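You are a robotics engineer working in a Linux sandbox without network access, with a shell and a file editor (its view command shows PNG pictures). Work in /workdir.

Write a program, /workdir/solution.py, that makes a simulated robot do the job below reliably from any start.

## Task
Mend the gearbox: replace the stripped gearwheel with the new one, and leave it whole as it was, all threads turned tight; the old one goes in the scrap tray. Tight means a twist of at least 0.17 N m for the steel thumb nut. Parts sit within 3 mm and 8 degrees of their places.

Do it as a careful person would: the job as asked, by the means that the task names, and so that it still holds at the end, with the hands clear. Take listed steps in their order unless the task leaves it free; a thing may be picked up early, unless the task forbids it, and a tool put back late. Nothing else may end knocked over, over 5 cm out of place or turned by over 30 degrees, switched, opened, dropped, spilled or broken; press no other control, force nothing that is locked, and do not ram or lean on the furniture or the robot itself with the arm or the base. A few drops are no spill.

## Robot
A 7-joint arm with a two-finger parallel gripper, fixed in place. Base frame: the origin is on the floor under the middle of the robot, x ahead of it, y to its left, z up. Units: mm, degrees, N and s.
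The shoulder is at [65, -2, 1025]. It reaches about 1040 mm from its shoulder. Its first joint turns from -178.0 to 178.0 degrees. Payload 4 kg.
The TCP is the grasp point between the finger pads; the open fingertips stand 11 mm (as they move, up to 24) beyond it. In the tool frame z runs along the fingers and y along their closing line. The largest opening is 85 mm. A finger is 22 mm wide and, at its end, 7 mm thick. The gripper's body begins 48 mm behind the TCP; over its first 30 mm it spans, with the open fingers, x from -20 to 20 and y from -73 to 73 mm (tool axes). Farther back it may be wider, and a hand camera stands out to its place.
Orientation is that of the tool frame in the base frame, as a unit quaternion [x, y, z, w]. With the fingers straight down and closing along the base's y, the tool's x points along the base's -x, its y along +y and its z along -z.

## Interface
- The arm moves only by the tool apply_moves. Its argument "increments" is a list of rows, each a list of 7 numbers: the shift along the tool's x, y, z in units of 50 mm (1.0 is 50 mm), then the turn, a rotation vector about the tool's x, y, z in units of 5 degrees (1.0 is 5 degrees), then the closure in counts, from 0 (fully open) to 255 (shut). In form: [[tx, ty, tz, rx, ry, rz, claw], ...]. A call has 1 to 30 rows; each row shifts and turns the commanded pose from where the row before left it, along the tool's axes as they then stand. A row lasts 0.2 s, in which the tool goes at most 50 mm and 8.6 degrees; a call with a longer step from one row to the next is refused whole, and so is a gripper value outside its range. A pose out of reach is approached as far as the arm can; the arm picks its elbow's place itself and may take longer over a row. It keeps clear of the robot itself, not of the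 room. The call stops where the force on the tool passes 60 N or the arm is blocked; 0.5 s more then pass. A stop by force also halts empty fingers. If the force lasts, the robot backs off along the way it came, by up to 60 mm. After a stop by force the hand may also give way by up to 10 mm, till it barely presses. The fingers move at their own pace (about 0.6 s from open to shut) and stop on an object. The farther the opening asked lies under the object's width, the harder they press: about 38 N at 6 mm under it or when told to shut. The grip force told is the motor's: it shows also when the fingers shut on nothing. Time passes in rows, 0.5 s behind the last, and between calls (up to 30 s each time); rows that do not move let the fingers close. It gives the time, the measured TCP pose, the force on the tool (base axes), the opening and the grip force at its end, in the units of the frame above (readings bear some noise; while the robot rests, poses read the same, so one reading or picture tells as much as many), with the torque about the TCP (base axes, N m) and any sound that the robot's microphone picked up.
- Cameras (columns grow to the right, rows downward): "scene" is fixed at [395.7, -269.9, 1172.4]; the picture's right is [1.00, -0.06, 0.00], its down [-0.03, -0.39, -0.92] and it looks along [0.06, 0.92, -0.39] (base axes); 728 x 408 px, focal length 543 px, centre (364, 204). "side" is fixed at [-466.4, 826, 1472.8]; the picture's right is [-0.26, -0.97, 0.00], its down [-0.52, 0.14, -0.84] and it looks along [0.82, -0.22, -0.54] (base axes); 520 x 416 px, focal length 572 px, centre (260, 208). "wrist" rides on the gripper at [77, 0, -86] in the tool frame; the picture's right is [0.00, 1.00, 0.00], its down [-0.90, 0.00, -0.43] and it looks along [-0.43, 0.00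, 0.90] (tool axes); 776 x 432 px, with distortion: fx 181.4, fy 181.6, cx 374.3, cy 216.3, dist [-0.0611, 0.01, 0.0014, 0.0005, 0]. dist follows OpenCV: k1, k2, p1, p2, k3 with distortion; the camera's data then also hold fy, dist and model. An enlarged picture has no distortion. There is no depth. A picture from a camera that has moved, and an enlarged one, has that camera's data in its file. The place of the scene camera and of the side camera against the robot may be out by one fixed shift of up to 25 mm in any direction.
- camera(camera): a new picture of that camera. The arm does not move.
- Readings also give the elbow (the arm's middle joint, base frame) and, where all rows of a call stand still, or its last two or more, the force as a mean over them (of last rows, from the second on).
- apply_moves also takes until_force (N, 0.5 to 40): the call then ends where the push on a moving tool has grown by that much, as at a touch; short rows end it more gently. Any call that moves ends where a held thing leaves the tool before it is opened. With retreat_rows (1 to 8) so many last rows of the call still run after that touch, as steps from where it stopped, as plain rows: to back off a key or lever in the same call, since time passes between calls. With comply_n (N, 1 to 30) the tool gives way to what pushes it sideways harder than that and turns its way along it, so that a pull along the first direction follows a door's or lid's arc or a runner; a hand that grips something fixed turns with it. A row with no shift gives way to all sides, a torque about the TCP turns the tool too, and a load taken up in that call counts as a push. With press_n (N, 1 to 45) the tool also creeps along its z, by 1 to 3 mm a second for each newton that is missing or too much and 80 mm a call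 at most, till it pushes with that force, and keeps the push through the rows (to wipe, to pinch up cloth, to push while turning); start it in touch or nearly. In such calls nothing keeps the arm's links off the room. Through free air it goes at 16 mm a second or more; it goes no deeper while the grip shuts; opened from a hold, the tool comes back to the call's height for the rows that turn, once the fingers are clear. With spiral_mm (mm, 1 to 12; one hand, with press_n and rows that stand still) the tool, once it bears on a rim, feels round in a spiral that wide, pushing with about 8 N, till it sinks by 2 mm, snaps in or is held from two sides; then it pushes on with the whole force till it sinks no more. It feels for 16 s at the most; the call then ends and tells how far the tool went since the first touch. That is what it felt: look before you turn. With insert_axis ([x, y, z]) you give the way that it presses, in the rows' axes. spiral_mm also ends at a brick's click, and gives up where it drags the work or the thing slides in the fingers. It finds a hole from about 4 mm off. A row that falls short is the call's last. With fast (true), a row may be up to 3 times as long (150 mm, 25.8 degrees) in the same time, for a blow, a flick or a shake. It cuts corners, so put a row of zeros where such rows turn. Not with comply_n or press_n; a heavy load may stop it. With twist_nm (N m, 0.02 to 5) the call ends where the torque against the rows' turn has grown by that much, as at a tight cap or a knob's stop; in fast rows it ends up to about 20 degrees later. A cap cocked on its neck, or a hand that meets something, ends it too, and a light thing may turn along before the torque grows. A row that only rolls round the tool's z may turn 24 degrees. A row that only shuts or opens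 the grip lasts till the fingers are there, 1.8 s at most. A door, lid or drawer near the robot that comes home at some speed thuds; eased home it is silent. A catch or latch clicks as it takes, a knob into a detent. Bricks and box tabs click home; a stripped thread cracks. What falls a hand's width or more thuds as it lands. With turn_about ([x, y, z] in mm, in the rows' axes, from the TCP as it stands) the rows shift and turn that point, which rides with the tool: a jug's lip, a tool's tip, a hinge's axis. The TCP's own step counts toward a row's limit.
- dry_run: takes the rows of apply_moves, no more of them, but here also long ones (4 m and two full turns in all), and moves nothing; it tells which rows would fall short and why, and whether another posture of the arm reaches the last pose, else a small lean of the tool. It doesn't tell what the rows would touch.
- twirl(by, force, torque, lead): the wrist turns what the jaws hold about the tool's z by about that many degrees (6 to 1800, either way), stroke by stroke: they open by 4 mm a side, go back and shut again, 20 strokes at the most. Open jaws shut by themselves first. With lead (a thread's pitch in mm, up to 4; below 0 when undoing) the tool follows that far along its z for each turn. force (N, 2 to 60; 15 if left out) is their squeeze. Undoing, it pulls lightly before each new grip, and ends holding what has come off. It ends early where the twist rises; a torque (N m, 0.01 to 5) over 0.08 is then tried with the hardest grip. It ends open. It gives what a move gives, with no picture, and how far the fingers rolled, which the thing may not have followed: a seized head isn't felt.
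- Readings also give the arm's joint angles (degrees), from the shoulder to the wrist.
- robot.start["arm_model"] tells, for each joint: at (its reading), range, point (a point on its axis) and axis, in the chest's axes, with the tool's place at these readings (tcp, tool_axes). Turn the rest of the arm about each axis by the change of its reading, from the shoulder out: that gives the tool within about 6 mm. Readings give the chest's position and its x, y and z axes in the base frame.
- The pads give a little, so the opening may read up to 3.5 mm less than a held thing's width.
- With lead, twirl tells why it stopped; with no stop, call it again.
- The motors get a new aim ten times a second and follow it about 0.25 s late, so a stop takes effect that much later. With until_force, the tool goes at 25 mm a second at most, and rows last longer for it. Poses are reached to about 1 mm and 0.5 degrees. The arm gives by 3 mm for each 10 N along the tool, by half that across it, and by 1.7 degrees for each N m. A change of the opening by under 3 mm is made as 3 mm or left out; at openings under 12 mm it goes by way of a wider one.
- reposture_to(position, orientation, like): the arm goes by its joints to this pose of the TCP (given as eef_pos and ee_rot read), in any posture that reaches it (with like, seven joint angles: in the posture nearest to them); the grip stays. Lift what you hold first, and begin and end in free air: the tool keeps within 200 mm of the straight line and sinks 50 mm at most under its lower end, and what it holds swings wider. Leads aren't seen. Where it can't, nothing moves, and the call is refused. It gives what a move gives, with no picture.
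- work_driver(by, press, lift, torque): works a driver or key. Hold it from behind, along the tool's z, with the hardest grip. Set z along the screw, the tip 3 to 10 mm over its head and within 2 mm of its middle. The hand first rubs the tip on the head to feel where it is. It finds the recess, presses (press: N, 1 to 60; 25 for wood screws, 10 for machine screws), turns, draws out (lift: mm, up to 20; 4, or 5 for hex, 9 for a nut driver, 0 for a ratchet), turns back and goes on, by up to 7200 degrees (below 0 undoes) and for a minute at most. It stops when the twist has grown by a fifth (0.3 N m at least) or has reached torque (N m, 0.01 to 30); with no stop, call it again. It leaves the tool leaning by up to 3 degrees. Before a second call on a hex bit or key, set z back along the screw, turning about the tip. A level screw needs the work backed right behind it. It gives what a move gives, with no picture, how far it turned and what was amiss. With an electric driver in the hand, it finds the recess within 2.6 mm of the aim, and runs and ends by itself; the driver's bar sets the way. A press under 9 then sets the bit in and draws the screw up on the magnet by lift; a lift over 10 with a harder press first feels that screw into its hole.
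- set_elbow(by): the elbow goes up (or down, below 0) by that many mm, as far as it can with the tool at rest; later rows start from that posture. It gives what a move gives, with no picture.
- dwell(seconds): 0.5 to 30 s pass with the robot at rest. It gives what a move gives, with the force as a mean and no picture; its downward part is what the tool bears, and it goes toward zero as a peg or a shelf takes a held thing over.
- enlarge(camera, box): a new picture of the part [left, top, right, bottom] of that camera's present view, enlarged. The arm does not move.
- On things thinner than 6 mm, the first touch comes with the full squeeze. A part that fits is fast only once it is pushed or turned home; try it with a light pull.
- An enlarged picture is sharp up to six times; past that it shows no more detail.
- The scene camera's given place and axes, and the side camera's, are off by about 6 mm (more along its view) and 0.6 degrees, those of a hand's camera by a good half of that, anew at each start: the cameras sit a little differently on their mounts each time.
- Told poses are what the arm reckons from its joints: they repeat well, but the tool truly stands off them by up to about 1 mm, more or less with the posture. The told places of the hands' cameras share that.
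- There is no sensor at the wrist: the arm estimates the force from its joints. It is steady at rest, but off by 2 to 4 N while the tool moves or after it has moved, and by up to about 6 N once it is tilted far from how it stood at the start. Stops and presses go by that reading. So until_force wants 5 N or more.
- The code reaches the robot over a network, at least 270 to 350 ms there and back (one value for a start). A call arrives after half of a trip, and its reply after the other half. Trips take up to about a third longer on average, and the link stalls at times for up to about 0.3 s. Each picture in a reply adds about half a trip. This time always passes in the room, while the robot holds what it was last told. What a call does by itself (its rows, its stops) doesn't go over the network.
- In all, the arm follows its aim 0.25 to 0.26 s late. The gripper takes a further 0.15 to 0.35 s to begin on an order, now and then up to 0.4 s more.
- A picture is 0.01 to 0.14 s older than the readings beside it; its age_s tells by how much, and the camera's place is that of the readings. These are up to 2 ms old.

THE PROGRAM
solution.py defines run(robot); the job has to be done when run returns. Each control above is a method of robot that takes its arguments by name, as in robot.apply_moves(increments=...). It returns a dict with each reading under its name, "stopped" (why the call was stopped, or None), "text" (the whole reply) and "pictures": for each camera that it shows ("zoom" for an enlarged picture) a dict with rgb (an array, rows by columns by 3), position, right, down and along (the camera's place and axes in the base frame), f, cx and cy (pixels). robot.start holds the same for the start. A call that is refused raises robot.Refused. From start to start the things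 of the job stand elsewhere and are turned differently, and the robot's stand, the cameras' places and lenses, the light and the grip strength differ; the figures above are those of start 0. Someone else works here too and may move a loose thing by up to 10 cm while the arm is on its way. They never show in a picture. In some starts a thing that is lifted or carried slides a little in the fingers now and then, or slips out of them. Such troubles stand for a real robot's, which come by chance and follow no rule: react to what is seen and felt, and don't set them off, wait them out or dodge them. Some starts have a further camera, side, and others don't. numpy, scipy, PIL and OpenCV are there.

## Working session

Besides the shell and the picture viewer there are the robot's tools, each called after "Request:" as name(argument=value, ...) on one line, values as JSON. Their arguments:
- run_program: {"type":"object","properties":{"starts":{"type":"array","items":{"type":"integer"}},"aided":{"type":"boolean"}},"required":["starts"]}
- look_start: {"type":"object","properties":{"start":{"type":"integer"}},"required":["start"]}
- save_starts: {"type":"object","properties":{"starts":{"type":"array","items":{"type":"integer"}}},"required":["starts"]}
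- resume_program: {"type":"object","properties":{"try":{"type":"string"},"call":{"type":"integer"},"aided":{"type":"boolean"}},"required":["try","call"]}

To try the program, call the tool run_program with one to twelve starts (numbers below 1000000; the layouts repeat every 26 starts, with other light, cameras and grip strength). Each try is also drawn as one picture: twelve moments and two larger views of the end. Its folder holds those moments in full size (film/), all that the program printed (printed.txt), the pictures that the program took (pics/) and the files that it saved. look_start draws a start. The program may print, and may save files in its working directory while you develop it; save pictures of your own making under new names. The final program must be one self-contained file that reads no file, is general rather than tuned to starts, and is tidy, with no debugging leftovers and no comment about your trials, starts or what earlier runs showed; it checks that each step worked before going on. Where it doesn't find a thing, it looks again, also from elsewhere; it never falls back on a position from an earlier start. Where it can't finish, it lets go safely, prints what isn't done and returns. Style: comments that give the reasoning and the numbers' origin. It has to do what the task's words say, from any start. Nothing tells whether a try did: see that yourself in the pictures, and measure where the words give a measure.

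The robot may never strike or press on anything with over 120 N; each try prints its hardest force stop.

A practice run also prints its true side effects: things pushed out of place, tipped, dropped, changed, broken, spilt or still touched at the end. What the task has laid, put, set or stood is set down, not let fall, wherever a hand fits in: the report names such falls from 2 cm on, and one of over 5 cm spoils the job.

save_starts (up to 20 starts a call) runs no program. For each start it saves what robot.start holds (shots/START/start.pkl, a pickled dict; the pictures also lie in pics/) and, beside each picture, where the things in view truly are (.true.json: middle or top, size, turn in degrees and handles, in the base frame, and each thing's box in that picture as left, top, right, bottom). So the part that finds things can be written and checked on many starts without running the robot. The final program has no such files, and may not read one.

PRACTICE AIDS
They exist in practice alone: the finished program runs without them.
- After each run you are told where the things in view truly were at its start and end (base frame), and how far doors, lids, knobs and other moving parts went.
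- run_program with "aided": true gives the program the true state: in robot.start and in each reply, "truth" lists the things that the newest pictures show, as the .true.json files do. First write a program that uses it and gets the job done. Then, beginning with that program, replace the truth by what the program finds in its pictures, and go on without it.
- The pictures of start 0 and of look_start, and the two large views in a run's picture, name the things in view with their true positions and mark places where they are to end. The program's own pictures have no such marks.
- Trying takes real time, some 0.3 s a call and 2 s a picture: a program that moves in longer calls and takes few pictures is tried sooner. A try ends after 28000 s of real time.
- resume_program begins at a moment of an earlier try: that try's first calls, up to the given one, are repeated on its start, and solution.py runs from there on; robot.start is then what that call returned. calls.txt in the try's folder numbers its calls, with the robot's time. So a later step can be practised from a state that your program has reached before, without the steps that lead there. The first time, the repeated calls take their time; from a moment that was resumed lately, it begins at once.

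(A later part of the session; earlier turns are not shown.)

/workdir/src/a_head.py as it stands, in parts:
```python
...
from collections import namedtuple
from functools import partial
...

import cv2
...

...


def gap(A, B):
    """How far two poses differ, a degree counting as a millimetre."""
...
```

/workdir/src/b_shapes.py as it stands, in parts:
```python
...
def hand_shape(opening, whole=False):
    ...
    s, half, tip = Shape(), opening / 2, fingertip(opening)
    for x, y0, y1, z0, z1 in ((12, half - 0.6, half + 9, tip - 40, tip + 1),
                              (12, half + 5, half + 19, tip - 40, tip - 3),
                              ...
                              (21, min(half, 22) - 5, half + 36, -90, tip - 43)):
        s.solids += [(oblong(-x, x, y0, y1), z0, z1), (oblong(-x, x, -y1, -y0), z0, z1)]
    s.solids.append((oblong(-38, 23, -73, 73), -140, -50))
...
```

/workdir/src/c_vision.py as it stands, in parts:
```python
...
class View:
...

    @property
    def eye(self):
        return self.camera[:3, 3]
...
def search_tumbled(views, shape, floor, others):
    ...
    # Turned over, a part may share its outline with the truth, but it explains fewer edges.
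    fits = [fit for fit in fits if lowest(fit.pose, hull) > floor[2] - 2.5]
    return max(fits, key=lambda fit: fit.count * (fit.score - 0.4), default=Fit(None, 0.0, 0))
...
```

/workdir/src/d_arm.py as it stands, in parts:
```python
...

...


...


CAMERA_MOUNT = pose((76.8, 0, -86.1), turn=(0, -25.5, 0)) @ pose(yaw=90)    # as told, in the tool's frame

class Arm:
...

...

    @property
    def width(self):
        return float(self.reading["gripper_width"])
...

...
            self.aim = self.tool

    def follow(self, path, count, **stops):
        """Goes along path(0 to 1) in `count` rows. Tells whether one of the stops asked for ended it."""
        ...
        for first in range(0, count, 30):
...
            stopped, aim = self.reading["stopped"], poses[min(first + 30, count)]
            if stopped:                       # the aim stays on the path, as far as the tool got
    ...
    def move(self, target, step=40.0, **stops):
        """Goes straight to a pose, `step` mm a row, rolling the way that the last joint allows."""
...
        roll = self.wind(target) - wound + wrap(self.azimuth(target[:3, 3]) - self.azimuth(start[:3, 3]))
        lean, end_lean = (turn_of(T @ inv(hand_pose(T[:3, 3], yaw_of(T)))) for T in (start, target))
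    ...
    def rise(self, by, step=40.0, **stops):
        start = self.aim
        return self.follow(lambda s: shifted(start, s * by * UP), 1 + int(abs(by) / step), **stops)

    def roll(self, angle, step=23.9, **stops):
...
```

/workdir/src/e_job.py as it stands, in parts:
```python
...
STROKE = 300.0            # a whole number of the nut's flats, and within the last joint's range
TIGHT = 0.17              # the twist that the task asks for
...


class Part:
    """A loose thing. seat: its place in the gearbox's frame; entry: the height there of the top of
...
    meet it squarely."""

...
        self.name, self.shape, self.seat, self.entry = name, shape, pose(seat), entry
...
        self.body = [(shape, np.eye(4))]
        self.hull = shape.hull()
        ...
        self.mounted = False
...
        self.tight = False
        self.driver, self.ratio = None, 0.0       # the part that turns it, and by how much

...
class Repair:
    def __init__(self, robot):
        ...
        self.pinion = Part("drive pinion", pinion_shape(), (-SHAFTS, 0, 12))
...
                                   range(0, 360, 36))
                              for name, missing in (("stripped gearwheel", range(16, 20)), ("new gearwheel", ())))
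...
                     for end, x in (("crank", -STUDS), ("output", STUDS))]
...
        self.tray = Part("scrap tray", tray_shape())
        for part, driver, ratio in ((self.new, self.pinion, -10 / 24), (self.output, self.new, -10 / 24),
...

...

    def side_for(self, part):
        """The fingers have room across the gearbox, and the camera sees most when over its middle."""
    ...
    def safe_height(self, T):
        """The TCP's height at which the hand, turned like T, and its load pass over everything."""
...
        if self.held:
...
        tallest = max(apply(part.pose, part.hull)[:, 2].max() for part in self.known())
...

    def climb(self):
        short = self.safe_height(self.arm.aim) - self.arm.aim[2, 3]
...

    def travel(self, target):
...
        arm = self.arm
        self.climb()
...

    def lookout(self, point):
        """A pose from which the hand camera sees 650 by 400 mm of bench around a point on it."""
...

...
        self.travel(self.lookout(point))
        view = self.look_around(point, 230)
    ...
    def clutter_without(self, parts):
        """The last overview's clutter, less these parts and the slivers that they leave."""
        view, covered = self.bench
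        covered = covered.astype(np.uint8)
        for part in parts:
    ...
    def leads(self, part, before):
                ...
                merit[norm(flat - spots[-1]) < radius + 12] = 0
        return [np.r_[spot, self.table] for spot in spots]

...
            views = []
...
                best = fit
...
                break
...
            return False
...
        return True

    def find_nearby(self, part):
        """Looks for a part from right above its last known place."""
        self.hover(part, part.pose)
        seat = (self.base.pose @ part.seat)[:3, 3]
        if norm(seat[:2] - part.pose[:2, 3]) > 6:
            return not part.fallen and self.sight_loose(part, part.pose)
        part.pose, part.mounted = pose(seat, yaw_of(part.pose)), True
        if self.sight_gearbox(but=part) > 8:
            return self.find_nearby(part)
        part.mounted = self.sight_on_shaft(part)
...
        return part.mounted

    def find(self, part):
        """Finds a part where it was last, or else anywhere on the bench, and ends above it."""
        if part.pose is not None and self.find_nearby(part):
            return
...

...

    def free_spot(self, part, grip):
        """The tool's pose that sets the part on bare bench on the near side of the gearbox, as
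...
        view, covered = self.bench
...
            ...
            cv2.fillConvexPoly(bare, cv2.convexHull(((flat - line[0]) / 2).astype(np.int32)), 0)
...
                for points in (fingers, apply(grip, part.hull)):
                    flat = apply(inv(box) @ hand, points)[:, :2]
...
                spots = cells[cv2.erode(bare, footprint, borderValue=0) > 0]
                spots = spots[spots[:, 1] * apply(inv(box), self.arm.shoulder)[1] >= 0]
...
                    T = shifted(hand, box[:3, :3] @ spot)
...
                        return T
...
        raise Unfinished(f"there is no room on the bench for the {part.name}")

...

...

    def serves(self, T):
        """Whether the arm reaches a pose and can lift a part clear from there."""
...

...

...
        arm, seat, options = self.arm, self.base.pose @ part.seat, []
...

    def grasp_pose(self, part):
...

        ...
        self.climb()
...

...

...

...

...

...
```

View /tmp/m.png

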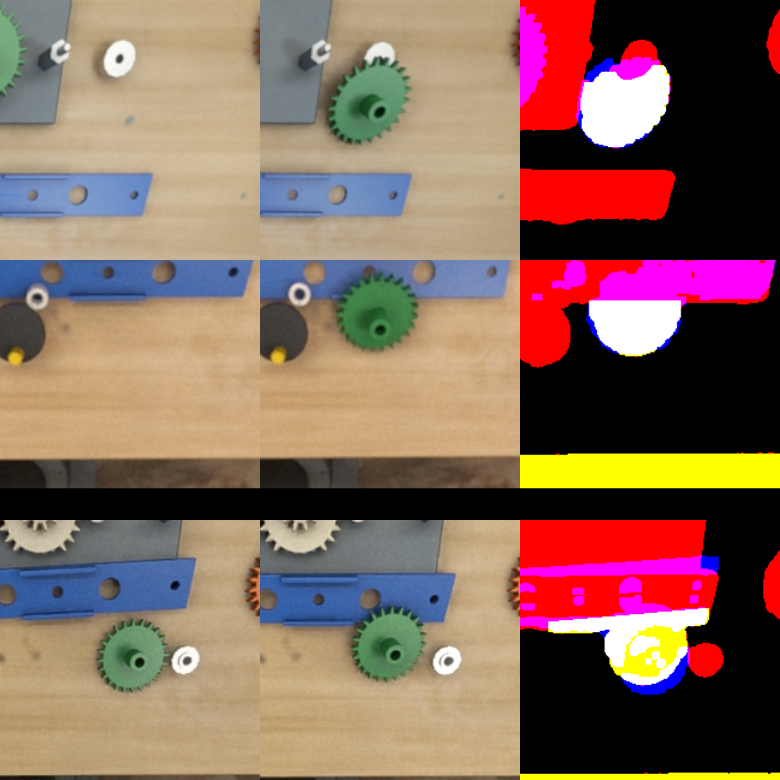

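```bash
cd /workdir && python3 - <<'E'
exec(open('edit.py').read())
# ---- head
sub(H,'''def gap(A, B):''','''def lowest(T, points):
    return float(apply(T, points)[:, 2].min())


def gap(A, B):''')
sub(V,"if apply(fit.pose, hull)[:, 2].min() > floor[2] - 2.5]","if lowest(fit.pose, hull) > floor[2] - 2.5]")
# ---- arm
between(A,'def hand_pose(at, side):','CAMERA_MOUNT','''def hand_pose(at, side, lean=0.0):
    """Fingers down, with the camera towards the heading `side`. A lean about the closing line
    raises the camera."""
    return pose(at, side) @ pose(turn=(0, -lean, 0)) @ pose(turn=(180, 0, 0))


def lean_of(T):
    return float(np.degrees(np.arctan2(T[2, 0], -T[2, 2])))


''')
sub(A,'''    @property
    def width(self):''','''    def take(self, reading):
        self.reading = reading
        self.tool = pose(reading["eef_pos"] + np.mean(self.offsets, 0),
                         turn=Rotation.from_quat(reading["ee_rot"]).as_rotvec(degrees=True))

    @property
    def width(self):''')
between(A,'            self.reading = self.robot.apply_moves','            stopped, aim =','''            self.take(self.robot.apply_moves(increments=rows[first:first + 30], **stops))
''')
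sub(A,'''    def follow(self, path''','''    def unfold(self):
        """Leaves a posture with the second joint bent backwards, in which the elbow comes up only
        with the first and third joints at their limits."""
        joints = self.reading["joint angles"]
        if joints[1] < 0:
            out, wind = self.azimuth(self.aim[:3, 3]), float(np.clip(joints[6], -120, 120))
            turn = Rotation.from_matrix(hand_pose((0, 0, 0), out + wind)[:3, :3])
            self.take(self.robot.reposture_to(position=self.aim[:3, 3].tolist(), orientation=turn.as_quat().tolist(),
                                              like=[out, 20, 0, 85, 0, 75, wind]))
            self.aim = self.tool

    def follow(self, path''')
sub(A,'''        start = self.aim
        way = target[:3, 3] - start[:3, 3]
        roll = self.wind(target) - self.wind(start) + wrap(''','''        start, joint = self.aim, self.reading["joint angles"][6]
        way, wound = target[:3, 3] - start[:3, 3], joint + wrap(self.wind(start) - joint)
        roll = self.wind(target) - wound + wrap(''')
# ---- job
sub(J,'''TIGHT = 0.17              # the twist that the task asks for
''','''TIGHT = 0.17              # the twist that the task asks for
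PLAY = 12.0               # how much wider than a part the fingers open around it
LEANS = (-35.0, 60.0)     # beyond these the hand's camera, or its back, comes down to the bench
''')
between(J,'    """A loose thing. seat','        self.body = ','''    """A loose thing. seat: its place in the gearbox's frame; entry: the height there of the top of
    what it slides onto; bands: where the pads hold it, as (width, height of the fingertips, height
    of its top), the usual one first; sides: the camera's headings in its frame at which the fingers
    meet it squarely."""

    def __init__(self, name, shape, seat=(0, 0, 0), entry=0.0, bands=((0, 0, 0),), sides=range(0, 360, 15)):
        self.name, self.shape, self.seat, self.entry = name, shape, pose(seat), entry
        self.bands, self.sides = bands, sides
        self.width, self.tips, _ = bands[0]
''')
sub(J,'''        self.tight = False
        self.driver''','''        self.fallen = False                       # it may lie any way up, and on other things
        self.tight = False
        self.driver''')
between(J,'        self.old, self.new = (Part','        self.tray = ','''        self.old, self.new = (Part(name, gearwheel_shape(missing), (0, 0, 12), 51, [(28.5, 11, 20), (64.5, 0, 8)],
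                                   range(0, 360, 36))
                              for name, missing in (("stripped gearwheel", range(16, 20)), ("new gearwheel", ())))
        self.output = Part("output gear", output_shape(), (SHAFTS, 0, 22), 47, [(16, 13, 32), (64.5, 0, 8)])
        self.spacer = Part("spacer", spacer_shape(), (0, 0, 33), 51, [(16, 2, 10)])
        self.bridge = Part("bridge", bridge_shape(), (0, 0, 44), 58, [(38, 1.5, 11.5)], (0, 180))
        self.nuts = [Part(f"thumb nut at the {end} end", nut_shape(), (x, 0, 49), 58, [(23.2, 3, 14)], range(15, 360, 30))
                     for end, x in (("crank", -STUDS), ("output", STUDS))]
        self.crank = Part("crank wheel", crank_shape(), (-SHAFTS, 0, 52), 64, [(46, 13, 23)])
''')
between(J,'        lowest = np.array([[0, 0, fingertip(0)]])','    def climb','''        load = np.array([[x, 0, fingertip(0)] for x in (-11, 11)])
        if self.held:
            load = np.vstack([load, apply(self.grip, self.held.hull)])
        tallest = max(apply(part.pose, part.hull)[:, 2].max() for part in self.known())
        return tallest + CLEARANCE + T[2, 3] - lowest(T, load)

''')
between(J,'    def travel(self, target):','    def lookout','''    def travel(self, target):
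        """Goes to the safe height over a pose, or to the pose if that is higher. A hand that leans
        far is turned round upright, as its camera would else swing below the fingers."""
        arm = self.arm
        self.climb()
        for T in (arm.aim, target):
            if tilt_of(T) < 155:
                upright = hand_pose(T[:3, 3], yaw_of(T))
                arm.move(arm.within_reach(at_height(upright, self.safe_height(upright) + 10)), 30.0)
        arm.move(arm.within_reach(at_height(target, max(target[2, 3], self.safe_height(target)))), 30.0)

''')
between(J,'    def find_nearby(self, part):','    def free_spot','''    def sight_fallen(self, part, before):
        """Looks from three sides at each place where a part may have come to lie, any way up."""
        arm, best = self.arm, Fit(None, 0.5, 0)   # a tumbled part shows 0.5 to 0.9 of its edges
        taken = np.array([apply(other.pose, other.shape.middle()) for other in self.known(but=[part])])
        for spot in self.leads(part, before):
            views = []
            for wind in np.copysign(120, arm.wind(arm.aim)) * np.array([1, 0, -1]):
                self.travel(hand_pose(spot, arm.azimuth(spot) + wind))
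                views.append(self.look_around(spot + 15 * UP, part.hull[:, 0].max() + 35))
            fit = search_tumbled(views, part.shape, spot, self.things(but=[part]))
            if fit.score > best.score and norm(taken - apply(fit.pose, part.shape.middle())).min() > 8:
                best = fit
            if best.score > SURE:
                break
        if best.pose is None:
            return False
        part.pose, part.fallen = best.pose, True
        if part is self.spacer and tilt_of(part.pose) > 90:      # it is the same either way up
            part.pose = part.pose @ turned(np.eye(4), (180, 0, 0), part.shape.middle())
        if tilt_of(part.pose) < 8 and lowest(part.pose, part.hull * [1, 1, 0]) < self.table + 1.5:
            part.fallen = apply(part.pose, part.hull * [1, 1, 0])[:, 2].max() > self.table + 2.5
        return True

    def find_nearby(self, part):
        """Looks for a part from right above its last known place."""
        self.hover(part, part.pose)
        seat = (self.base.pose @ part.seat)[:3, 3]
        if norm(seat[:2] - part.pose[:2, 3]) > 6:
            return not part.fallen and self.sight_loose(part, self.standing(part.pose))
        part.pose, part.mounted = pose(seat, yaw_of(part.pose)), True
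        if self.sight_gearbox(but=part) > 8:
            return self.find_nearby(part)
        part.mounted = self.sight_on_shaft(part)
        part.fallen = not part.mounted
        return part.mounted

    def find(self, part):
        """Finds a part where it was last, or else anywhere on the bench, and ends above it."""
        if part.pose is not None and self.find_nearby(part):
            return
        before = self.bench[0]
        for along in (0, 0, 220, -220):           # twice, as it may be moved while the hand is on its way
            self.survey(along)
            for guess in [] if part.fallen else self.candidates(part):
                self.hover(part, guess)
                if self.sight_loose(part, guess):
                    return
            if part.pose is not None and part is not self.tray and self.sight_fallen(part, before):
                return
        raise Unfinished(f"the {part.name} was not found")

''')
sub(J,"self.sight_loose(part, self.standing(part.pose))","self.sight_loose(part, part.pose)")
sub(J,'''        if tilt_of(part.pose) < 8 and lowest(part.pose, part.hull * [1, 1, 0]) < self.table + 1.5:
            part.fallen = apply(part.pose, part.hull * [1, 1, 0])[:, 2].max() > self.table + 2.5
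''','''        if apply(part.pose, part.hull * [1, 1, 0])[:, 2].max() < self.table + 2.5:      # its foot is flat on the bench
            part.pose, part.fallen = self.standing(part.pose), False
''')
sub(J,'''    def side_for(self, part):''','''    def standing(self, T):
        """The pose upright on the bench under T."""
        return pose((*T[:2, 3], self.table), yaw_of(T))

    def side_for(self, part):''')
between(J,'    def survey(self, point=None):','        self.travel(self.lookout(point))','''    def survey(self, along=0.0):
        """An overview of the gearbox and the room in front of it, or of the bench farther along."""
        point = apply(self.base.pose, [along, 0, 0]) - 40 * heading(yaw_of(self.lookout(self.base.pose[:3, 3])))
''')
between(J,'    def free_spot(self, part, grip):','        view, covered = self.bench\n        box','''    def stances(self, part, grip):
        """Poses of the tool that hold a part as nearly upright as the hand can lean, on the bench at
        the gearbox's origin. Leaning far, the wrist stays on the robot's side, to the left or right."""
        box = self.standing(self.base.pose)
        hands = [self.hand_for(part, box, grip)]
        lean = np.clip(lean_of(hands[0]), *LEANS)
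        if abs(lean) > 20:
            out = self.arm.azimuth(box[:3, 3]) + 180 * (lean < 0)
            hands = [hand_pose(box[:3, 3], out + aside, lean) for aside in (60, -60)]
            hands = [shifted(T, box[:3, 3] - apply(T @ grip, part.shape.middle())) for T in hands]
        load = np.vstack([apply(grip, part.hull), [[x, 0, fingertip(self.arm.width)] for x in (-11, 11)]])
        return [shifted(T, (self.table - lowest(T, load)) * UP) for T in hands]

    def free_spot(self, part, grip):
        """The tool's pose that sets the part on bare bench on the near side of the gearbox, as
        close to its seat as there is room for it and for the opened hand."""
''')
sub(J,"        box = at_height(self.base.pose, self.table)\n        line","        box = self.standing(self.base.pose)\n        line")
between(J,'        hand = self.hand_for(part, box, grip)\n        fingers','        raise Unfinished(f"there is no room','''        opening = self.arm.width + PLAY
        fingers = np.c_[oblong(-12, 12, -opening / 2 - 20, opening / 2 + 20), np.full(4, 12)]
        for spare in (25, 8) if part.fallen else (8,):           # a fallen part may still have to tip onto its foot
            for hand in self.stances(part, grip):
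                footprint = np.zeros((161, 161), np.uint8)
                for points in (fingers, apply(grip, part.hull)):
                    flat = apply(inv(box) @ hand, points)[:, :2]
                    cv2.fillConvexPoly(footprint, cv2.convexHull((flat / 2 + 80).astype(np.int32)), 1)
                footprint = cv2.dilate(footprint, np.ones((spare | 1, spare | 1), np.uint8))
                spots = cells[cv2.erode(bare, footprint, borderValue=0) > 0]
                spots = spots[spots[:, 1] * apply(inv(box), self.arm.shoulder)[1] >= 0]
                while len(spots):
                    spot = spots[norm(spots - part.seat[:3, 3]).argmin()]
                    T = shifted(hand, box[:3, :3] @ spot)
                    if self.serves(T) and self.too_low(T, opening) < 3:
                        return T
                    spots = spots[norm(spots - spot) > 10]
''')
between(J,'    def in_the_way(self, part, T):','    def serves','''    def too_low(self, T, opening):
        """How far short of a pose the hand, coming straight down, would meet the bench or a thing on it."""
        hand, far = hand_shape(opening, whole=True), 1e5 * UP
        corners = apply(T, hand.corners())
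        short = [0.0, self.table - corners[:, 2].min()]
        short += [hand.cover(apply(inv(T) @ other.pose, other.hull[::2]), apply(inv(T), T[:3, 3] - far)).max()
                  for other in self.known()]
        short += [other.shape.cover(apply(inv(other.pose), corners), apply(inv(other.pose), T[:3, 3] + far)).max()
                  for other in self.known()]
        return max(short)

''')
between(J,'    def grasp_pose(self, part):','    def takes_along','''    def grasps(self, part):
        """The ways to put the pads squarely on a part, as (pose of the tool, band), the best first.

        It counts most that the part can be set down upright, next that the hand leans little, and
        then that the grip suits the seat. The hand swings about the pads' point 5 mm behind their tips."""
        arm, seat, options = self.arm, self.base.pose @ part.seat, []
        for band, side, swing in product(part.bands[:1 + part.fallen], part.sides, range(-180, 180, 3)):
            width, tips, _ = band
            inner = hand_pose((tips + 5) * UP, side, swing) @ pose((5 - fingertip(width)) * UP)
            T = part.pose @ inner
            if LEANS[0] <= lean_of(T) <= LEANS[1] and abs(T[2, 1]) < 0.6 and abs(arm.wind(T)) < 165 - abs(lean_of(T)):
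                askew = wrap(yaw_of(self.hand_for(part, seat, inv(inner))) - self.side_for(part))
                options.append((30 * abs(swing - np.clip(swing, *LEANS)) + 10 * (180 - tilt_of(T)) + 300 * abs(T[2, 1])
                                + abs(askew) * (not part.fallen) + 0.05 * abs(arm.wind(T) - arm.wind(arm.aim)), T, band))
        return [option[1:] for option in sorted(options, key=lambda option: option[0])]

    def grasp_pose(self, part):
        """The best grasp that, raised till the opened hand is clear, still has 4 mm of the part's
        axis between the pads. Returns the tool's pose and the part's width there."""
        for T, (width, low, high) in self.grasps(part):
            if self.serves(T):
                T = shifted(T, self.too_low(shifted(T, -0.5 * UP), width + PLAY) * UP)
                x, _, z = apply(inv(T) @ part.pose, np.arange(low + 0.5, high)[:, None] * UP).T
                if np.sum((np.abs(x) < 10) & (z < fingertip(width))) >= 4:
                    return T, width
        raise Unfinished(f"the hand cannot get at the {part.name}")

    def reach_for(self, T, width):
        self.climb()
        self.arm.opening = width + PLAY
        self.travel(T)
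        self.arm.lower(T)

    def sight_gripped(self, part):
        """The pads shift a part as they shut. Its height is known as long as it stands, so one picture fixes the rest."""
        view = self.arm.look(part.outline(part.pose, 4))
        fit = search(view, part.body, [part.pose @ pose(yaw=turn) for turn in part.turns(3.5)], 2.5,
                     [2, 2, 0, 0, 0, 3], self.things(but=[part]))
        if fit.score < SEEN:
            raise Mishap("it is not between the fingers as it should be")
        return fit.pose

    def pick(self, part):
        arm, mounted = self.arm, part.mounted
        if part in self.nuts and mounted:
            self.unscrew(part)
        else:
            T, width = self.grasp_pose(part)
            self.reach_for(T, width)
            arm.grasp(width)
        gripped = part.pose if part.fallen else self.sight_gripped(part)
        self.held, self.grip, part.mounted = part, inv(arm.tool) @ gripped, False
        self.bench = self.bench[0], self.clutter_without([part])
        start = arm.aim
        if (mounted and self.takes_along()) or arm.rise(self.safe_height(start) - arm.aim[2, 3], 5.0, until_force=12):
            arm.rise(start[2, 3] + 0.5 - arm.aim[2, 3], 1.5, until_force=24)     # the easing pull counts as a push
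            self.release()
            raise Mishap("it does not come off by itself")

''')
sub(J,"        self.arm.jaws(part.width + 12)","        self.arm.jaws(self.arm.width + PLAY)")
sub(J,"part.pose = pose((*part.pose[:2, 3], self.table), yaw_of(part.pose))","part.pose = self.standing(part.pose)",2)
sub(J,"T = shifted(T, (floor[2] - apply(T @ self.grip, part.hull)[:, 2].min()) * UP)","T = shifted(T, (floor[2] - lowest(T @ self.grip, part.hull)) * UP)")
sub(J,"if self.in_the_way(part, home) or tilt_of","if self.too_low(home, part.width + PLAY) > 1 or tilt_of")
sub(J,"self.reach_for(nut, hand_pose(apply(nut.pose, (nut.tips + fingertip(nut.width) + lead / 2) * UP), side))","self.reach_for(hand_pose(apply(nut.pose, (nut.tips + fingertip(nut.width) + lead / 2) * UP), side), nut.width)")
sub(J,"return arm.jaws(nut.width + 12)","return arm.jaws(nut.width + PLAY)")
sub(J,"arm.width + 12))","arm.width + PLAY))")
between(J,'    def shift(self, part, put, arrived):','    def in_tray','''    def shift(self, part, put, arrived):
        """Takes a part and puts it somewhere, till a look shows that it has arrived. If it has
        fallen, it is first stood on the bench again."""
        self.survey()
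        for _ in range(12):
            try:
                self.find(part)
                if arrived(part):
                    return
                self.pick(part)
                (self.park if part.fallen else put)(part)
            except Mishap as mishap:
                print(f"{part.name}: {mishap}; trying again")
                self.recover()
                part.fallen = True
        raise Unfinished(f"the {part.name} could not be put in its place")

    def on_bench(self, part):
        return not part.mounted and not part.fallen

''')
between(J,'    def prepare(self):','    def steps','''    def prepare(self):
        self.arm.unfold()
        self.find_gearbox()
        for _ in range(3):
            try:
                self.calibrate()
                self.find(self.tray)
                return self.find(self.new)
            except Mishap as mishap:
                print(f"looking round: {mishap}; trying again")
        raise Unfinished("the bench could not be looked over")

''')
sub(J,'''                *((f"take off the {part.name}", partial(self.take_off, part)) for part in self.covers),''','''                *((f"take off the {part.name}", partial(self.shift, part, self.park, self.on_bench))
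                  for part in self.covers),''')
sub(H,"from functools import partial\n","from functools import partial\nfrom itertools import product\n")
sub(Z,"sight_loose candidates","sight_loose sight_fallen leads candidates")
sub(Z,"search = _fitlog(search);","search_tumbled = _fitlog(search_tumbled); search = _fitlog(search);")
sub(Z,"""    if isinstance(x, list): return""","""    if isinstance(x, tuple): return ' '.join(map(_s, x))
    if isinstance(x, list): return""")
sub(Z,"'j7', L['joint angles'][6]","'j', np.round(L['joint angles']).astype(int)")
E
./build.sh; cat t6.py t7.py
```

```text
1601 solution.py
# replays sight_on_shaft / sight_loose / check_grip on recorded pictures
exec(open('/workdir/off.py').read())
import re
def calls(run, fn):
    out=[]; want=None
    for l in open(f'runs/{run}/log.txt'):
        s=l.strip()
        if s.startswith('> '+fn): want=s[len(fn)+3:].split(' [')[0].strip()
        elif want is not None and re.match(r'#\d+ picture',s): out.append((int(s.split()[0][1:]),want)); want=None
    return out
_s,_r=search,refine; last=[None]
def search(*a,**k): last[0]=_s(*a,**k); return last[0]
def refine(*a,**k): last[0]=_r(*a,**k); return last[0]
def one(run):
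    o=[]
    for c,name in calls(run,'sight_on_shaft'):
        j,v,m=restore(run,c); p=[p for p in j.parts if p.name==name][0]; t=time.time(); ok=j.sight_on_shaft(p); B=inv(j.base.pose@p.seat)@last[0].pose
        o.append(f"{name[:4]}{'' if ok else '!!'} {last[0].score:.2f} {B[0,3]:.1f},{B[1,3]:.1f},{B[2,3]:.0f} y{yaw_of(B):.0f} {time.time()-t:.0f}s")
    g=[]
    for c,_ in calls(run,'check_grip'):
        j,v,m=restore(run,c); g0=j.grip; t=time.time()
        try: j.check_grip(); D=inv(g0)@j.grip; g.append(f"{j.held.name[:4]} {norm(D[:3,3]):.1f} y{yaw_of(D):.1f} t{tilt_of(D):.1f} {time.time()-t:.0f}s")
        except Mishap: g.append(f'{c} FAIL')
    return run+': '+' | '.join(o)+'\n   grips: '+' | '.join(g)
if __name__=='__main__':
    from multiprocessing import Pool
    for r in Pool(4).map(one,sys.argv[1:]): print(r)
exec(open('/workdir/t6.py').read().split("_s,_r=")[0])
_search=search
def one(run):
    global search
    M=metas(run); o=[]
    for c,_ in calls(run,'takes_along'):
        j,v,m=restore(run,c); b=M[max(k for k in M if k<c)]; S=[]
        def search(*a,**k):
            f=_search(*a,**k); S.append(f'{f.score:.2f}' if a[4][2]==0 else f'/{f.score:.2f}'); return f
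        j.arm.tool=b['tool']
        def rise(*a): j.arm.tool=m['tool']
        j.arm.rise=rise; t=time.process_time(); r=j.takes_along()
        z=lambda T:{t['name']:t['centre'][2] for t in T or [] if 'centre' in t and t['name'] in('stripped gearwheel','gearbox base','drive pinion')}
        z0,z1=z(b['truth']),z(m['truth']); true=[f'{k[:5]}+{z1[k]-z0[k]:.0f}' for k in z0 if k in z1 and z1[k]-z0[k]>1 and k!=j.held.name]
        s=' '.join(S).replace(' /','/'); near=[x for x in s.split() if '/' in x and float(x[5:])>max(float(x[:4]),.45)]
        if r or true or near: o.append(f"{c} {j.held.name[:3]} {r} {true} {near} cpu{time.process_time()-t:.1f}")
    return run[4:]+': '+' | '.join(o)
from multiprocessing import Pool
for r in Pool(2).map(one,sys.argv[1:]): print(r)
```

```bash
cd /workdir && python3 - <<'E'
exec(open('edit.py').read())
sub(J,"        return [np.r_[spot, self.table] for spot in spots]","        return [np.r_[spot, self.table] for spot in [*spots, part.pose[:2, 3]]]")
sub(J,'''            part.pose, part.fallen = self.standing(part.pose), False
''','''            part.pose, part.fallen = self.standing(part.pose), False
        elif tilt_of(part.pose) < 4 and norm((part.pose - self.seat_of(part))[:2, 3]) < 2:
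            part.mounted, part.fallen = True, False
''')
sub(J,'''        arm, mounted = self.arm, part.mounted
        if part in self.nuts and mounted:''','''        arm, may_catch = self.arm, part.mounted or part.fallen
        if part in self.nuts and part.mounted:''')
sub(J,"if (mounted and self.takes_along())","if (may_catch and self.takes_along())")
E
ls /tmp/pose*.pkl | wc -l
cat > t11.py <<'E'
import os; os.environ['OMP_NUM_THREADS']='1'; os.environ['OPENBLAS_NUM_THREADS']='1'
exec(open('/workdir/smp.py').read()); S=samples()
def one(i):
    s=S[i]; j,v,m=restore(s[0],s[2][1]); j.bench=v,clutter(v,j.table); t0=time.process_time()
    p=[p for p in j.parts if p.name==s[1]][0]; p.pose=pickle.load(open(f'/tmp/pose{i}.pkl','rb')); p.fallen=True
    if p is j.spacer and tilt_of(p.pose)>90: p.pose=p.pose@turned(np.eye(4),(180,0,0),p.shape.middle())
    o=f"{i} {s[1][:3]} tilt{tilt_of(p.pose):.0f} at{np.round(apply(inv(j.base.pose)@p.pose,p.shape.middle())).astype(int)}"
    try:
        T,w=j.grasp_pose(p); g=inv(T)@p.pose; o+=f" w{w} lean{lean_of(T):.0f} side{np.degrees(np.arcsin(T[2,1])):.0f} wind{j.arm.wind(T):.0f} pinch{np.round(apply(inv(g),(fingertip(w)-5)*UP)).astype(int)} cpu{time.process_time()-t0:.0f}"
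        j.held,j.grip=p,g; j.arm.reading['gripper_width']=w; j.bench=v,j.clutter_without([p]); F=j.free_spot(p,g)
        o+=f" -> lean{lean_of(F):.0f} wind{j.arm.wind(F):.0f} tilt{tilt_of(F@g):.0f} at{np.round(apply(inv(j.base.pose)@F@g,p.shape.middle())[:2]).astype(int)} drop{lowest(F@g,p.hull)-j.table:.0f} cpu{time.process_time()-t0:.0f}"
    except Unfinished as e: o+=f' !! {e} cpu{time.process_time()-t0:.0f}'
    return ' '.join(o.split())
from multiprocessing import Pool
print('\n'.join(Pool(2).map(one,[int(a) for a in sys.argv[1:]] or range(len(S)),1)))
E
timeout 550 python3 t11.py
```

```text
48
0 thu tilt180 at[-186 16 7] !! the hand cannot get at the thumb nut at the crank end cpu4
1 thu tilt1 at[135 -10 8] w23.2 lean1 side0 wind-75 pinch[0 0 8] cpu0 -> lean0 wind120 tilt0 at[176 0] drop0 cpu0
2 spa tilt0 at[ 69 -27 16] !! the hand cannot get at the spacer cpu13
3 out tilt19 at[153 -29 25] w64.5 lean1 side-0 wind13 pinch[0 0 5] cpu0 -> lean-18 wind105 tilt0 at[222 0] drop3 cpu0
4 str tilt175 at[-136 -33 11] w64.5 lean-23 side4 wind-106 pinch[0 0 1] cpu1 -> lean60 wind41 tilt96 at[-162 -160] drop0 cpu1
5 new tilt159 at[ 42 -57 20] w64.5 lean57 side1 wind-33 pinch[0 0 5] cpu0 -> lean-35 wind-100 tilt67 at[ 168 -138] drop0 cpu0
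6 thu tilt180 at[-123 25 7] !! the hand cannot get at the thumb nut at the crank end cpu4
7 thu tilt1 at[ 92 -41 17] w23.2 lean1 side0 wind25 pinch[ 0 0 15] cpu0 -> lean0 wind80 tilt0 at[ 94 -114] drop0 cpu0
8 bri tilt6 at[ 2 -74 12] w38 lean-1 side5 wind66 pinch[0 0 7] cpu0 -> lean-3 wind96 tilt0 at[ 106 -138] drop0 cpu0
9 spa tilt77 at[-35 -27 19] !! the hand cannot get at the spacer cpu4
10 out tilt14 at[ 30 -50 33] w16 lean1 side0 wind-31 pinch[ 0 0 18] cpu0 -> lean15 wind103 tilt0 at[ 162 -156] drop0 cpu0
11 spa tilt0 at[-36 -23 15] !! the hand cannot get at the spacer cpu12
12 out tilt0 at[ 39 -105 21] w64.5 lean-0 side0 wind-2 pinch[0 0 8] cpu0 -> lean0 wind75 tilt0 at[-128 -134] drop0 cpu0
13 str tilt0 at[-262 -36 15] w28.5 lean-0 side-0 wind-2 pinch[ 0 0 16] cpu0 -> lean-0 wind3 tilt0 at[-138 -102] drop0 cpu0
14 new tilt16 at[142 37 18] w64.5 lean-0 side-2 wind7 pinch[0 0 5] cpu0 -> lean15 wind111 tilt0 at[-130 -116] drop3 cpu0
15 cra tilt151 at[ -37 -159 14] w46 lean-35 side9 wind15 pinch[ 0 -1 16] cpu0 -> lean60 wind56 tilt57 at[ -42 -118] drop-0 cpu0
16 cra tilt150 at[-90 -88 14] w46 lean-35 side-9 wind-88 pinch[ 0 0 18] cpu0 -> lean60 wind57 tilt57 at[ -42 -114] drop0 cpu0
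17 bri tilt19 at[-13 -56 11] w38 lean-0 side19 wind94 pinch[ 0 -1 10] cpu0 -> lean-0 wind97 tilt0 at[ 0 -152] drop0 cpu0
18 out tilt19 at[ 23 -85 26] w64.5 lean1 side1 wind49 pinch[0 0 5] cpu0 -> lean-18 wind71 tilt0 at[-178 -112] drop3 cpu0
19 str tilt26 at[-239 14 27] w28.5 lean1 side-1 wind60 pinch[ 1 1 19] cpu0 -> lean27 wind37 tilt0 at[-186 -104] drop0 cpu0
20 new tilt48 at[ 28 -22 41] w64.5 lean15 side1 wind10 pinch[0 0 5] cpu0 -> lean-33 wind-100 tilt0 at[176 -32] drop5 cpu0
21 cra tilt44 at[-66 -88 21] w46 lean1 side-0 wind148 pinch[ 0 0 18] cpu0 -> lean45 wind55 tilt0 at[ -42 -120] drop0 cpu0
22 thu tilt179 at[-157 55 7] w23.2 lean-33 side1 wind-72 pinch[0 0 3] cpu0 -> lean60 wind62 tilt87 at[ -6 -106] drop0 cpu0
23 thu tilt180 at[ 129 -109 7] w23.2 lean-33 side-0 wind-26 pinch[0 0 3] cpu0 -> lean60 wind78 tilt87 at[ 114 -102] drop1 cpu0
24 bri tilt16 at[ 14 -54 13] !! the hand cannot get at the bridge cpu1
25 spa tilt1 at[ -66 -145 5] w16 lean1 side0 wind11 pinch[0 0 7] cpu0 -> lean0 wind89 tilt0 at[ 0 -142] drop0 cpu0
26 spa tilt90 at[ -72 -118 8] !! the hand cannot get at the spacer cpu3
27 out tilt9 at[ 77 -98 21] w16 lean-1 side1 wind20 pinch[ 0 0 18] cpu0 -> lean-9 wind95 tilt0 at[ 42 -146] drop0 cpu0
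28 str tilt180 at[-184 4 10] w64.5 lean-33 side-0 wind69 pinch[0 0 5] cpu0 -> lean60 wind39 tilt87 at[-178 -88] drop0 cpu0
29 new tilt8 at[ 72 -30 25] w28.5 lean1 side-2 wind20 pinch[ 0 0 16] cpu0 -> lean9 wind89 tilt0 at[ -6 -156] drop0 cpu0
30 spa tilt90 at[-45 -56 7] !! the hand cannot get at the spacer cpu5
31 out tilt0 at[174 -49 16] w16 lean-0 side0 wind12 pinch[ 0 0 18] cpu0 -> lean0 wind80 tilt0 at[-128 -110] drop0 cpu0
32 str tilt176 at[-167 11 11] w64.5 lean-34 side-4 wind99 pinch[0 0 4] cpu0 -> lean60 wind42 tilt87 at[-162 -120] drop0 cpu0
33 new tilt18 at[15 49 20] w28.5 lean-0 side-1 wind10 pinch[ 0 0 17] cpu0 -> lean18 wind81 tilt0 at[-128 -114] drop0 cpu0
34 spa tilt89 at[-16 -96 7] !! the hand cannot get at the spacer cpu7
35 out tilt10 at[ 26 -73 21] w64.5 lean1 side-0 wind1 pinch[0 0 5] cpu0 -> lean-9 wind114 tilt0 at[232 0] drop2 cpu0
36 str tilt0 at[-243 -69 14] w28.5 lean0 side0 wind-9 pinch[ 0 0 16] cpu0 -> lean-0 wind78 tilt0 at[232 -12] drop0 cpu0
37 new tilt40 at[ 28 -25 38] w28.5 lean-2 side11 wind135 pinch[-3 -1 20] cpu0 -> lean36 wind83 tilt0 at[162 -92] drop0 cpu0
38 bri tilt15 at[ 29 -65 11] !! the hand cannot get at the bridge cpu1
39 spa tilt15 at[-26 -82 11] !! the hand cannot get at the spacer cpu12
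40 out tilt0 at[ 48 -156 16] w16 lean-0 side-0 wind9 pinch[ 0 0 18] cpu0 -> lean-0 wind118 tilt0 at[ 122 -150] drop0 cpu0
41 str tilt0 at[-78 -34 21] w28.5 lean0 side-0 wind-8 pinch[ 0 0 16] cpu0 -> lean0 wind-24 tilt0 at[-142 -112] drop0 cpu0
42 new tilt176 at[173 19 11] w64.5 lean-31 side-3 wind109 pinch[0 0 2] cpu0 -> lean60 wind82 tilt87 at[ 144 -134] drop-0 cpu0
43 bri tilt12 at[-10 55 13] !! the hand cannot get at the bridge cpu0
44 spa tilt89 at[-18 -67 7] w16 lean4 side-7 wind-48 pinch[4 1 7] cpu1 -> lean60 wind64 tilt33 at[ 22 -102] drop0 cpu1
45 out tilt10 at[ 54 -71 21] w64.5 lean1 side1 wind10 pinch[0 0 5] cpu0 -> lean-9 wind94 tilt0 at[ 42 -134] drop2 cpu0
46 str tilt13 at[-184 26 17] w28.5 lean-1 side1 wind22 pinch[ 0 0 16] cpu0 -> lean12 wind39 tilt0 at[-132 -112] drop0 cpu0
47 new tilt61 at[ 55 -12 43] w64.5 lean-0 side5 wind-134 pinch[0 0 5] cpu0 -> lean60 wind77 tilt0 at[ 146 -106] drop7 cpu0
```

```bash
cd /workdir; ls runs/018_start16/film | head -20; python3 - <<'E'
exec(open('/workdir/smp.py').read())
s=pickle.load(open('shots/7/start.pkl','rb'))
class Q: start=s
a=Arm(Q); T=[]
for k in (7,10,12):
    s=pickle.load(open(f'shots/{k}/start.pkl','rb')); v=View(s['pictures']['scene']); T.append(crop(v,v.rgb[:,:,::-1],np.array(s['eef_pos'])+[0,0,45],95,430))
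sheet(T,3,'/tmp/m.png')
E
```

```text
00_0s.png
01_45s.png
02_83s.png
03_132s.png
04_189s.png
05_283s.png
06_360s.png
07_501s.png
08_692s.png
09_858s.png
10_1004s.png
11_1148s.png
```

View /tmp/m.png

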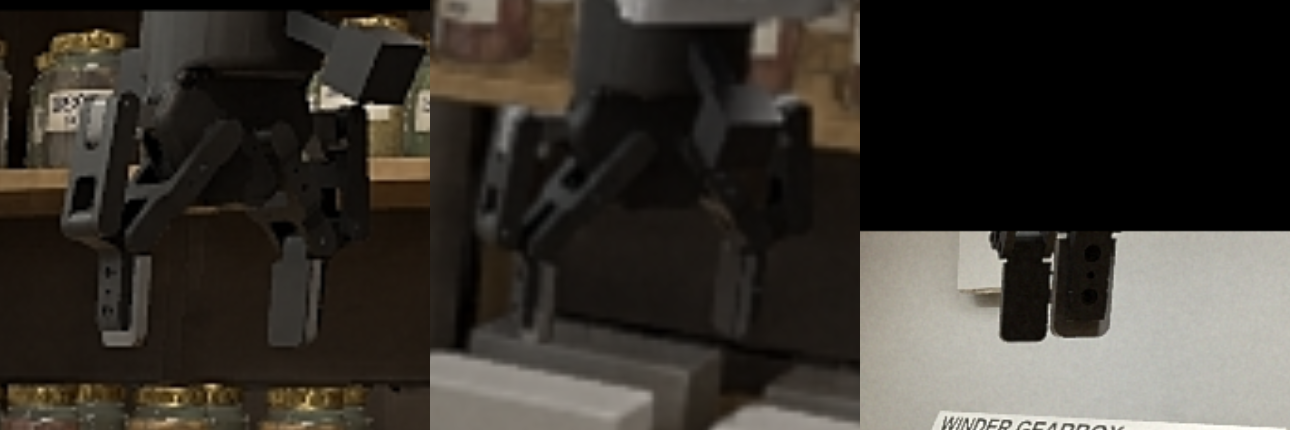

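```bash
cd /workdir && python3 - <<'E'
exec(open('edit.py').read())
between(S,'    for x, y0, y1, z0, z1 in ((12, half - 0.6','        s.solids += [(oblong(-x','''    for x, y0, y1, z0, z1 in ((11.8, half - 0.6, half + 8.5, tip - 40, tip + 1),         # pad
                              (9, half + 5, half + 16, tip - 40, tip - 4.5),             # its backing
                              (16, half + 5, half + 34, tip - 60, tip - 33),             # knuckle
                              (21, min(half, 22) - 5, half + 36, -90, tip - 43)):        # links
''')
between(J,'    def grasps(self, part):','    def sight_gripped','''    def grasps(self, part):
        """The ways to put the pads squarely on a part, as (pose of the tool, band, opening), the best first.

        It counts most that the part can be set down upright, next that the hand leans little, and
        then that the grip suits the seat. The hand swings about the pads' point 5 mm behind their
        tips. A fallen part may lie so close to others that only the pads' edges get at it."""
        arm, seat, options = self.arm, self.base.pose @ part.seat, []
        ways = list(product((0, 7, -7), (PLAY, 5))) if part.fallen else [(0, PLAY)]
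        for band, side, swing in product(part.bands[:1 + part.fallen], part.sides, range(-180, 180, 3 + 3 * part.fallen)):
            width, tips, _ = band
            inner = hand_pose((tips + 5) * UP, side, swing) @ pose((5 - fingertip(width)) * UP)
            T = part.pose @ inner
            if LEANS[0] <= lean_of(T) <= LEANS[1] and abs(T[2, 1]) < 0.6 and abs(arm.wind(T)) < 165 - abs(lean_of(T)):
                askew = wrap(yaw_of(self.hand_for(part, seat, inv(inner))) - self.side_for(part))
                cost = (30 * abs(swing - np.clip(swing, *LEANS)) + 10 * (180 - tilt_of(T)) + 300 * abs(T[2, 1])
                        + abs(askew) * (not part.fallen) + 0.05 * abs(arm.wind(T) - arm.wind(arm.aim)))
                options += [(cost + 40 * abs(slide) - 30 * play, T @ pose((slide, 0, 0)), band, width + play)
                            for slide, play in ways]
        return [option[1:] for option in sorted(options, key=lambda option: option[0])]

    def grasp_pose(self, part):
        """The best grasp that, raised till the opened hand is clear, still has 4 mm of the part's
        axis between the pads, as (pose of the tool, width, opening)."""
        for T, (width, low, high), opening in self.grasps(part):
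            if self.serves(T):
                T = shifted(T, self.too_low(shifted(T, -0.5 * UP), opening) * UP)
                x, _, z = apply(inv(T) @ part.pose, np.arange(low + 0.5, high)[:, None] * UP).T
                if np.sum((np.abs(x) < 10) & (z < fingertip(width))) >= 4:
                    return T, width, opening
        raise Unfinished(f"the hand cannot get at the {part.name}")

    def reach_for(self, T, opening):
        self.climb()
        self.arm.opening = opening
        self.travel(T)
        self.arm.lower(T)

''')
sub(J,'''            T, width = self.grasp_pose(part)
            self.reach_for(T, width)''','''            T, width, opening = self.grasp_pose(part)
            self.reach_for(T, opening)''')
sub(J,"* UP), side), nut.width)","* UP), side),\n                       nut.width + PLAY)")
sub('t11.py',"T,w=j.grasp_pose(p)","T,w,op=j.grasp_pose(p)")
sub('t11.py',"w{w} ","w{w}+{op-w:.0f} ")
E
timeout 550 python3 t11.py 0 2 6 9 11 24 26 30 34 38 39 43 44
```

```text
0 thu tilt180 at[-186 16 7] w23.2+12 lean-24 side-0 wind-97 pinch[2 6 4] cpu1 -> lean60 wind45 tilt96 at[-170 -72] drop-0 cpu1
2 spa tilt0 at[ 69 -27 16] w16+12 lean0 side-0 wind28 pinch[-4 -6 9] cpu5 -> lean0 wind101 tilt0 at[150 -70] drop0 cpu5
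6 thu tilt180 at[-123 25 7] w23.2+12 lean-6 side0 wind-106 pinch[ 2 -7 2] cpu4 -> lean60 wind62 tilt114 at[ 10 -106] drop3 cpu4
9 spa tilt77 at[-35 -27 19] w16+12 lean-16 side13 wind118 pinch[-1 1 14] cpu1 -> lean60 wind59 tilt0 at[ -14 -164] drop0 cpu1
11 spa tilt0 at[-36 -23 15] !! the hand cannot get at the spacer cpu34
24 bri tilt16 at[ 14 -54 13] w38+12 lean2 side-16 wind-85 pinch[ 7 -1 10] cpu1 -> lean-0 wind100 tilt0 at[ 58 -152] drop0 cpu1
26 spa tilt90 at[ -72 -118 8] !! the hand cannot get at the spacer cpu9
30 spa tilt90 at[-45 -56 7] w16+12 lean0 side15 wind142 pinch[5 0 7] cpu3 -> lean60 wind43 tilt30 at[-172 -80] drop0 cpu3
34 spa tilt89 at[-16 -96 7] !! the hand cannot get at the spacer cpu19
38 bri tilt15 at[ 29 -65 11] !! the hand cannot get at the bridge cpu4
39 spa tilt15 at[-26 -82 11] w16+12 lean3 side-3 wind-0 pinch[5 5 6] cpu4 -> lean-12 wind105 tilt0 at[ 28 -150] drop1 cpu4
43 bri tilt12 at[-10 55 13] w38+12 lean34 side12 wind-72 pinch[-5 1 17] cpu0 -> lean36 wind71 tilt0 at[ 92 -128] drop0 cpu0
44 spa tilt89 at[-18 -67 7] w16+12 lean-23 side-7 wind-44 pinch[5 1 1] cpu1 -> lean60 wind64 tilt6 at[ 18 -102] drop10 cpu1
```

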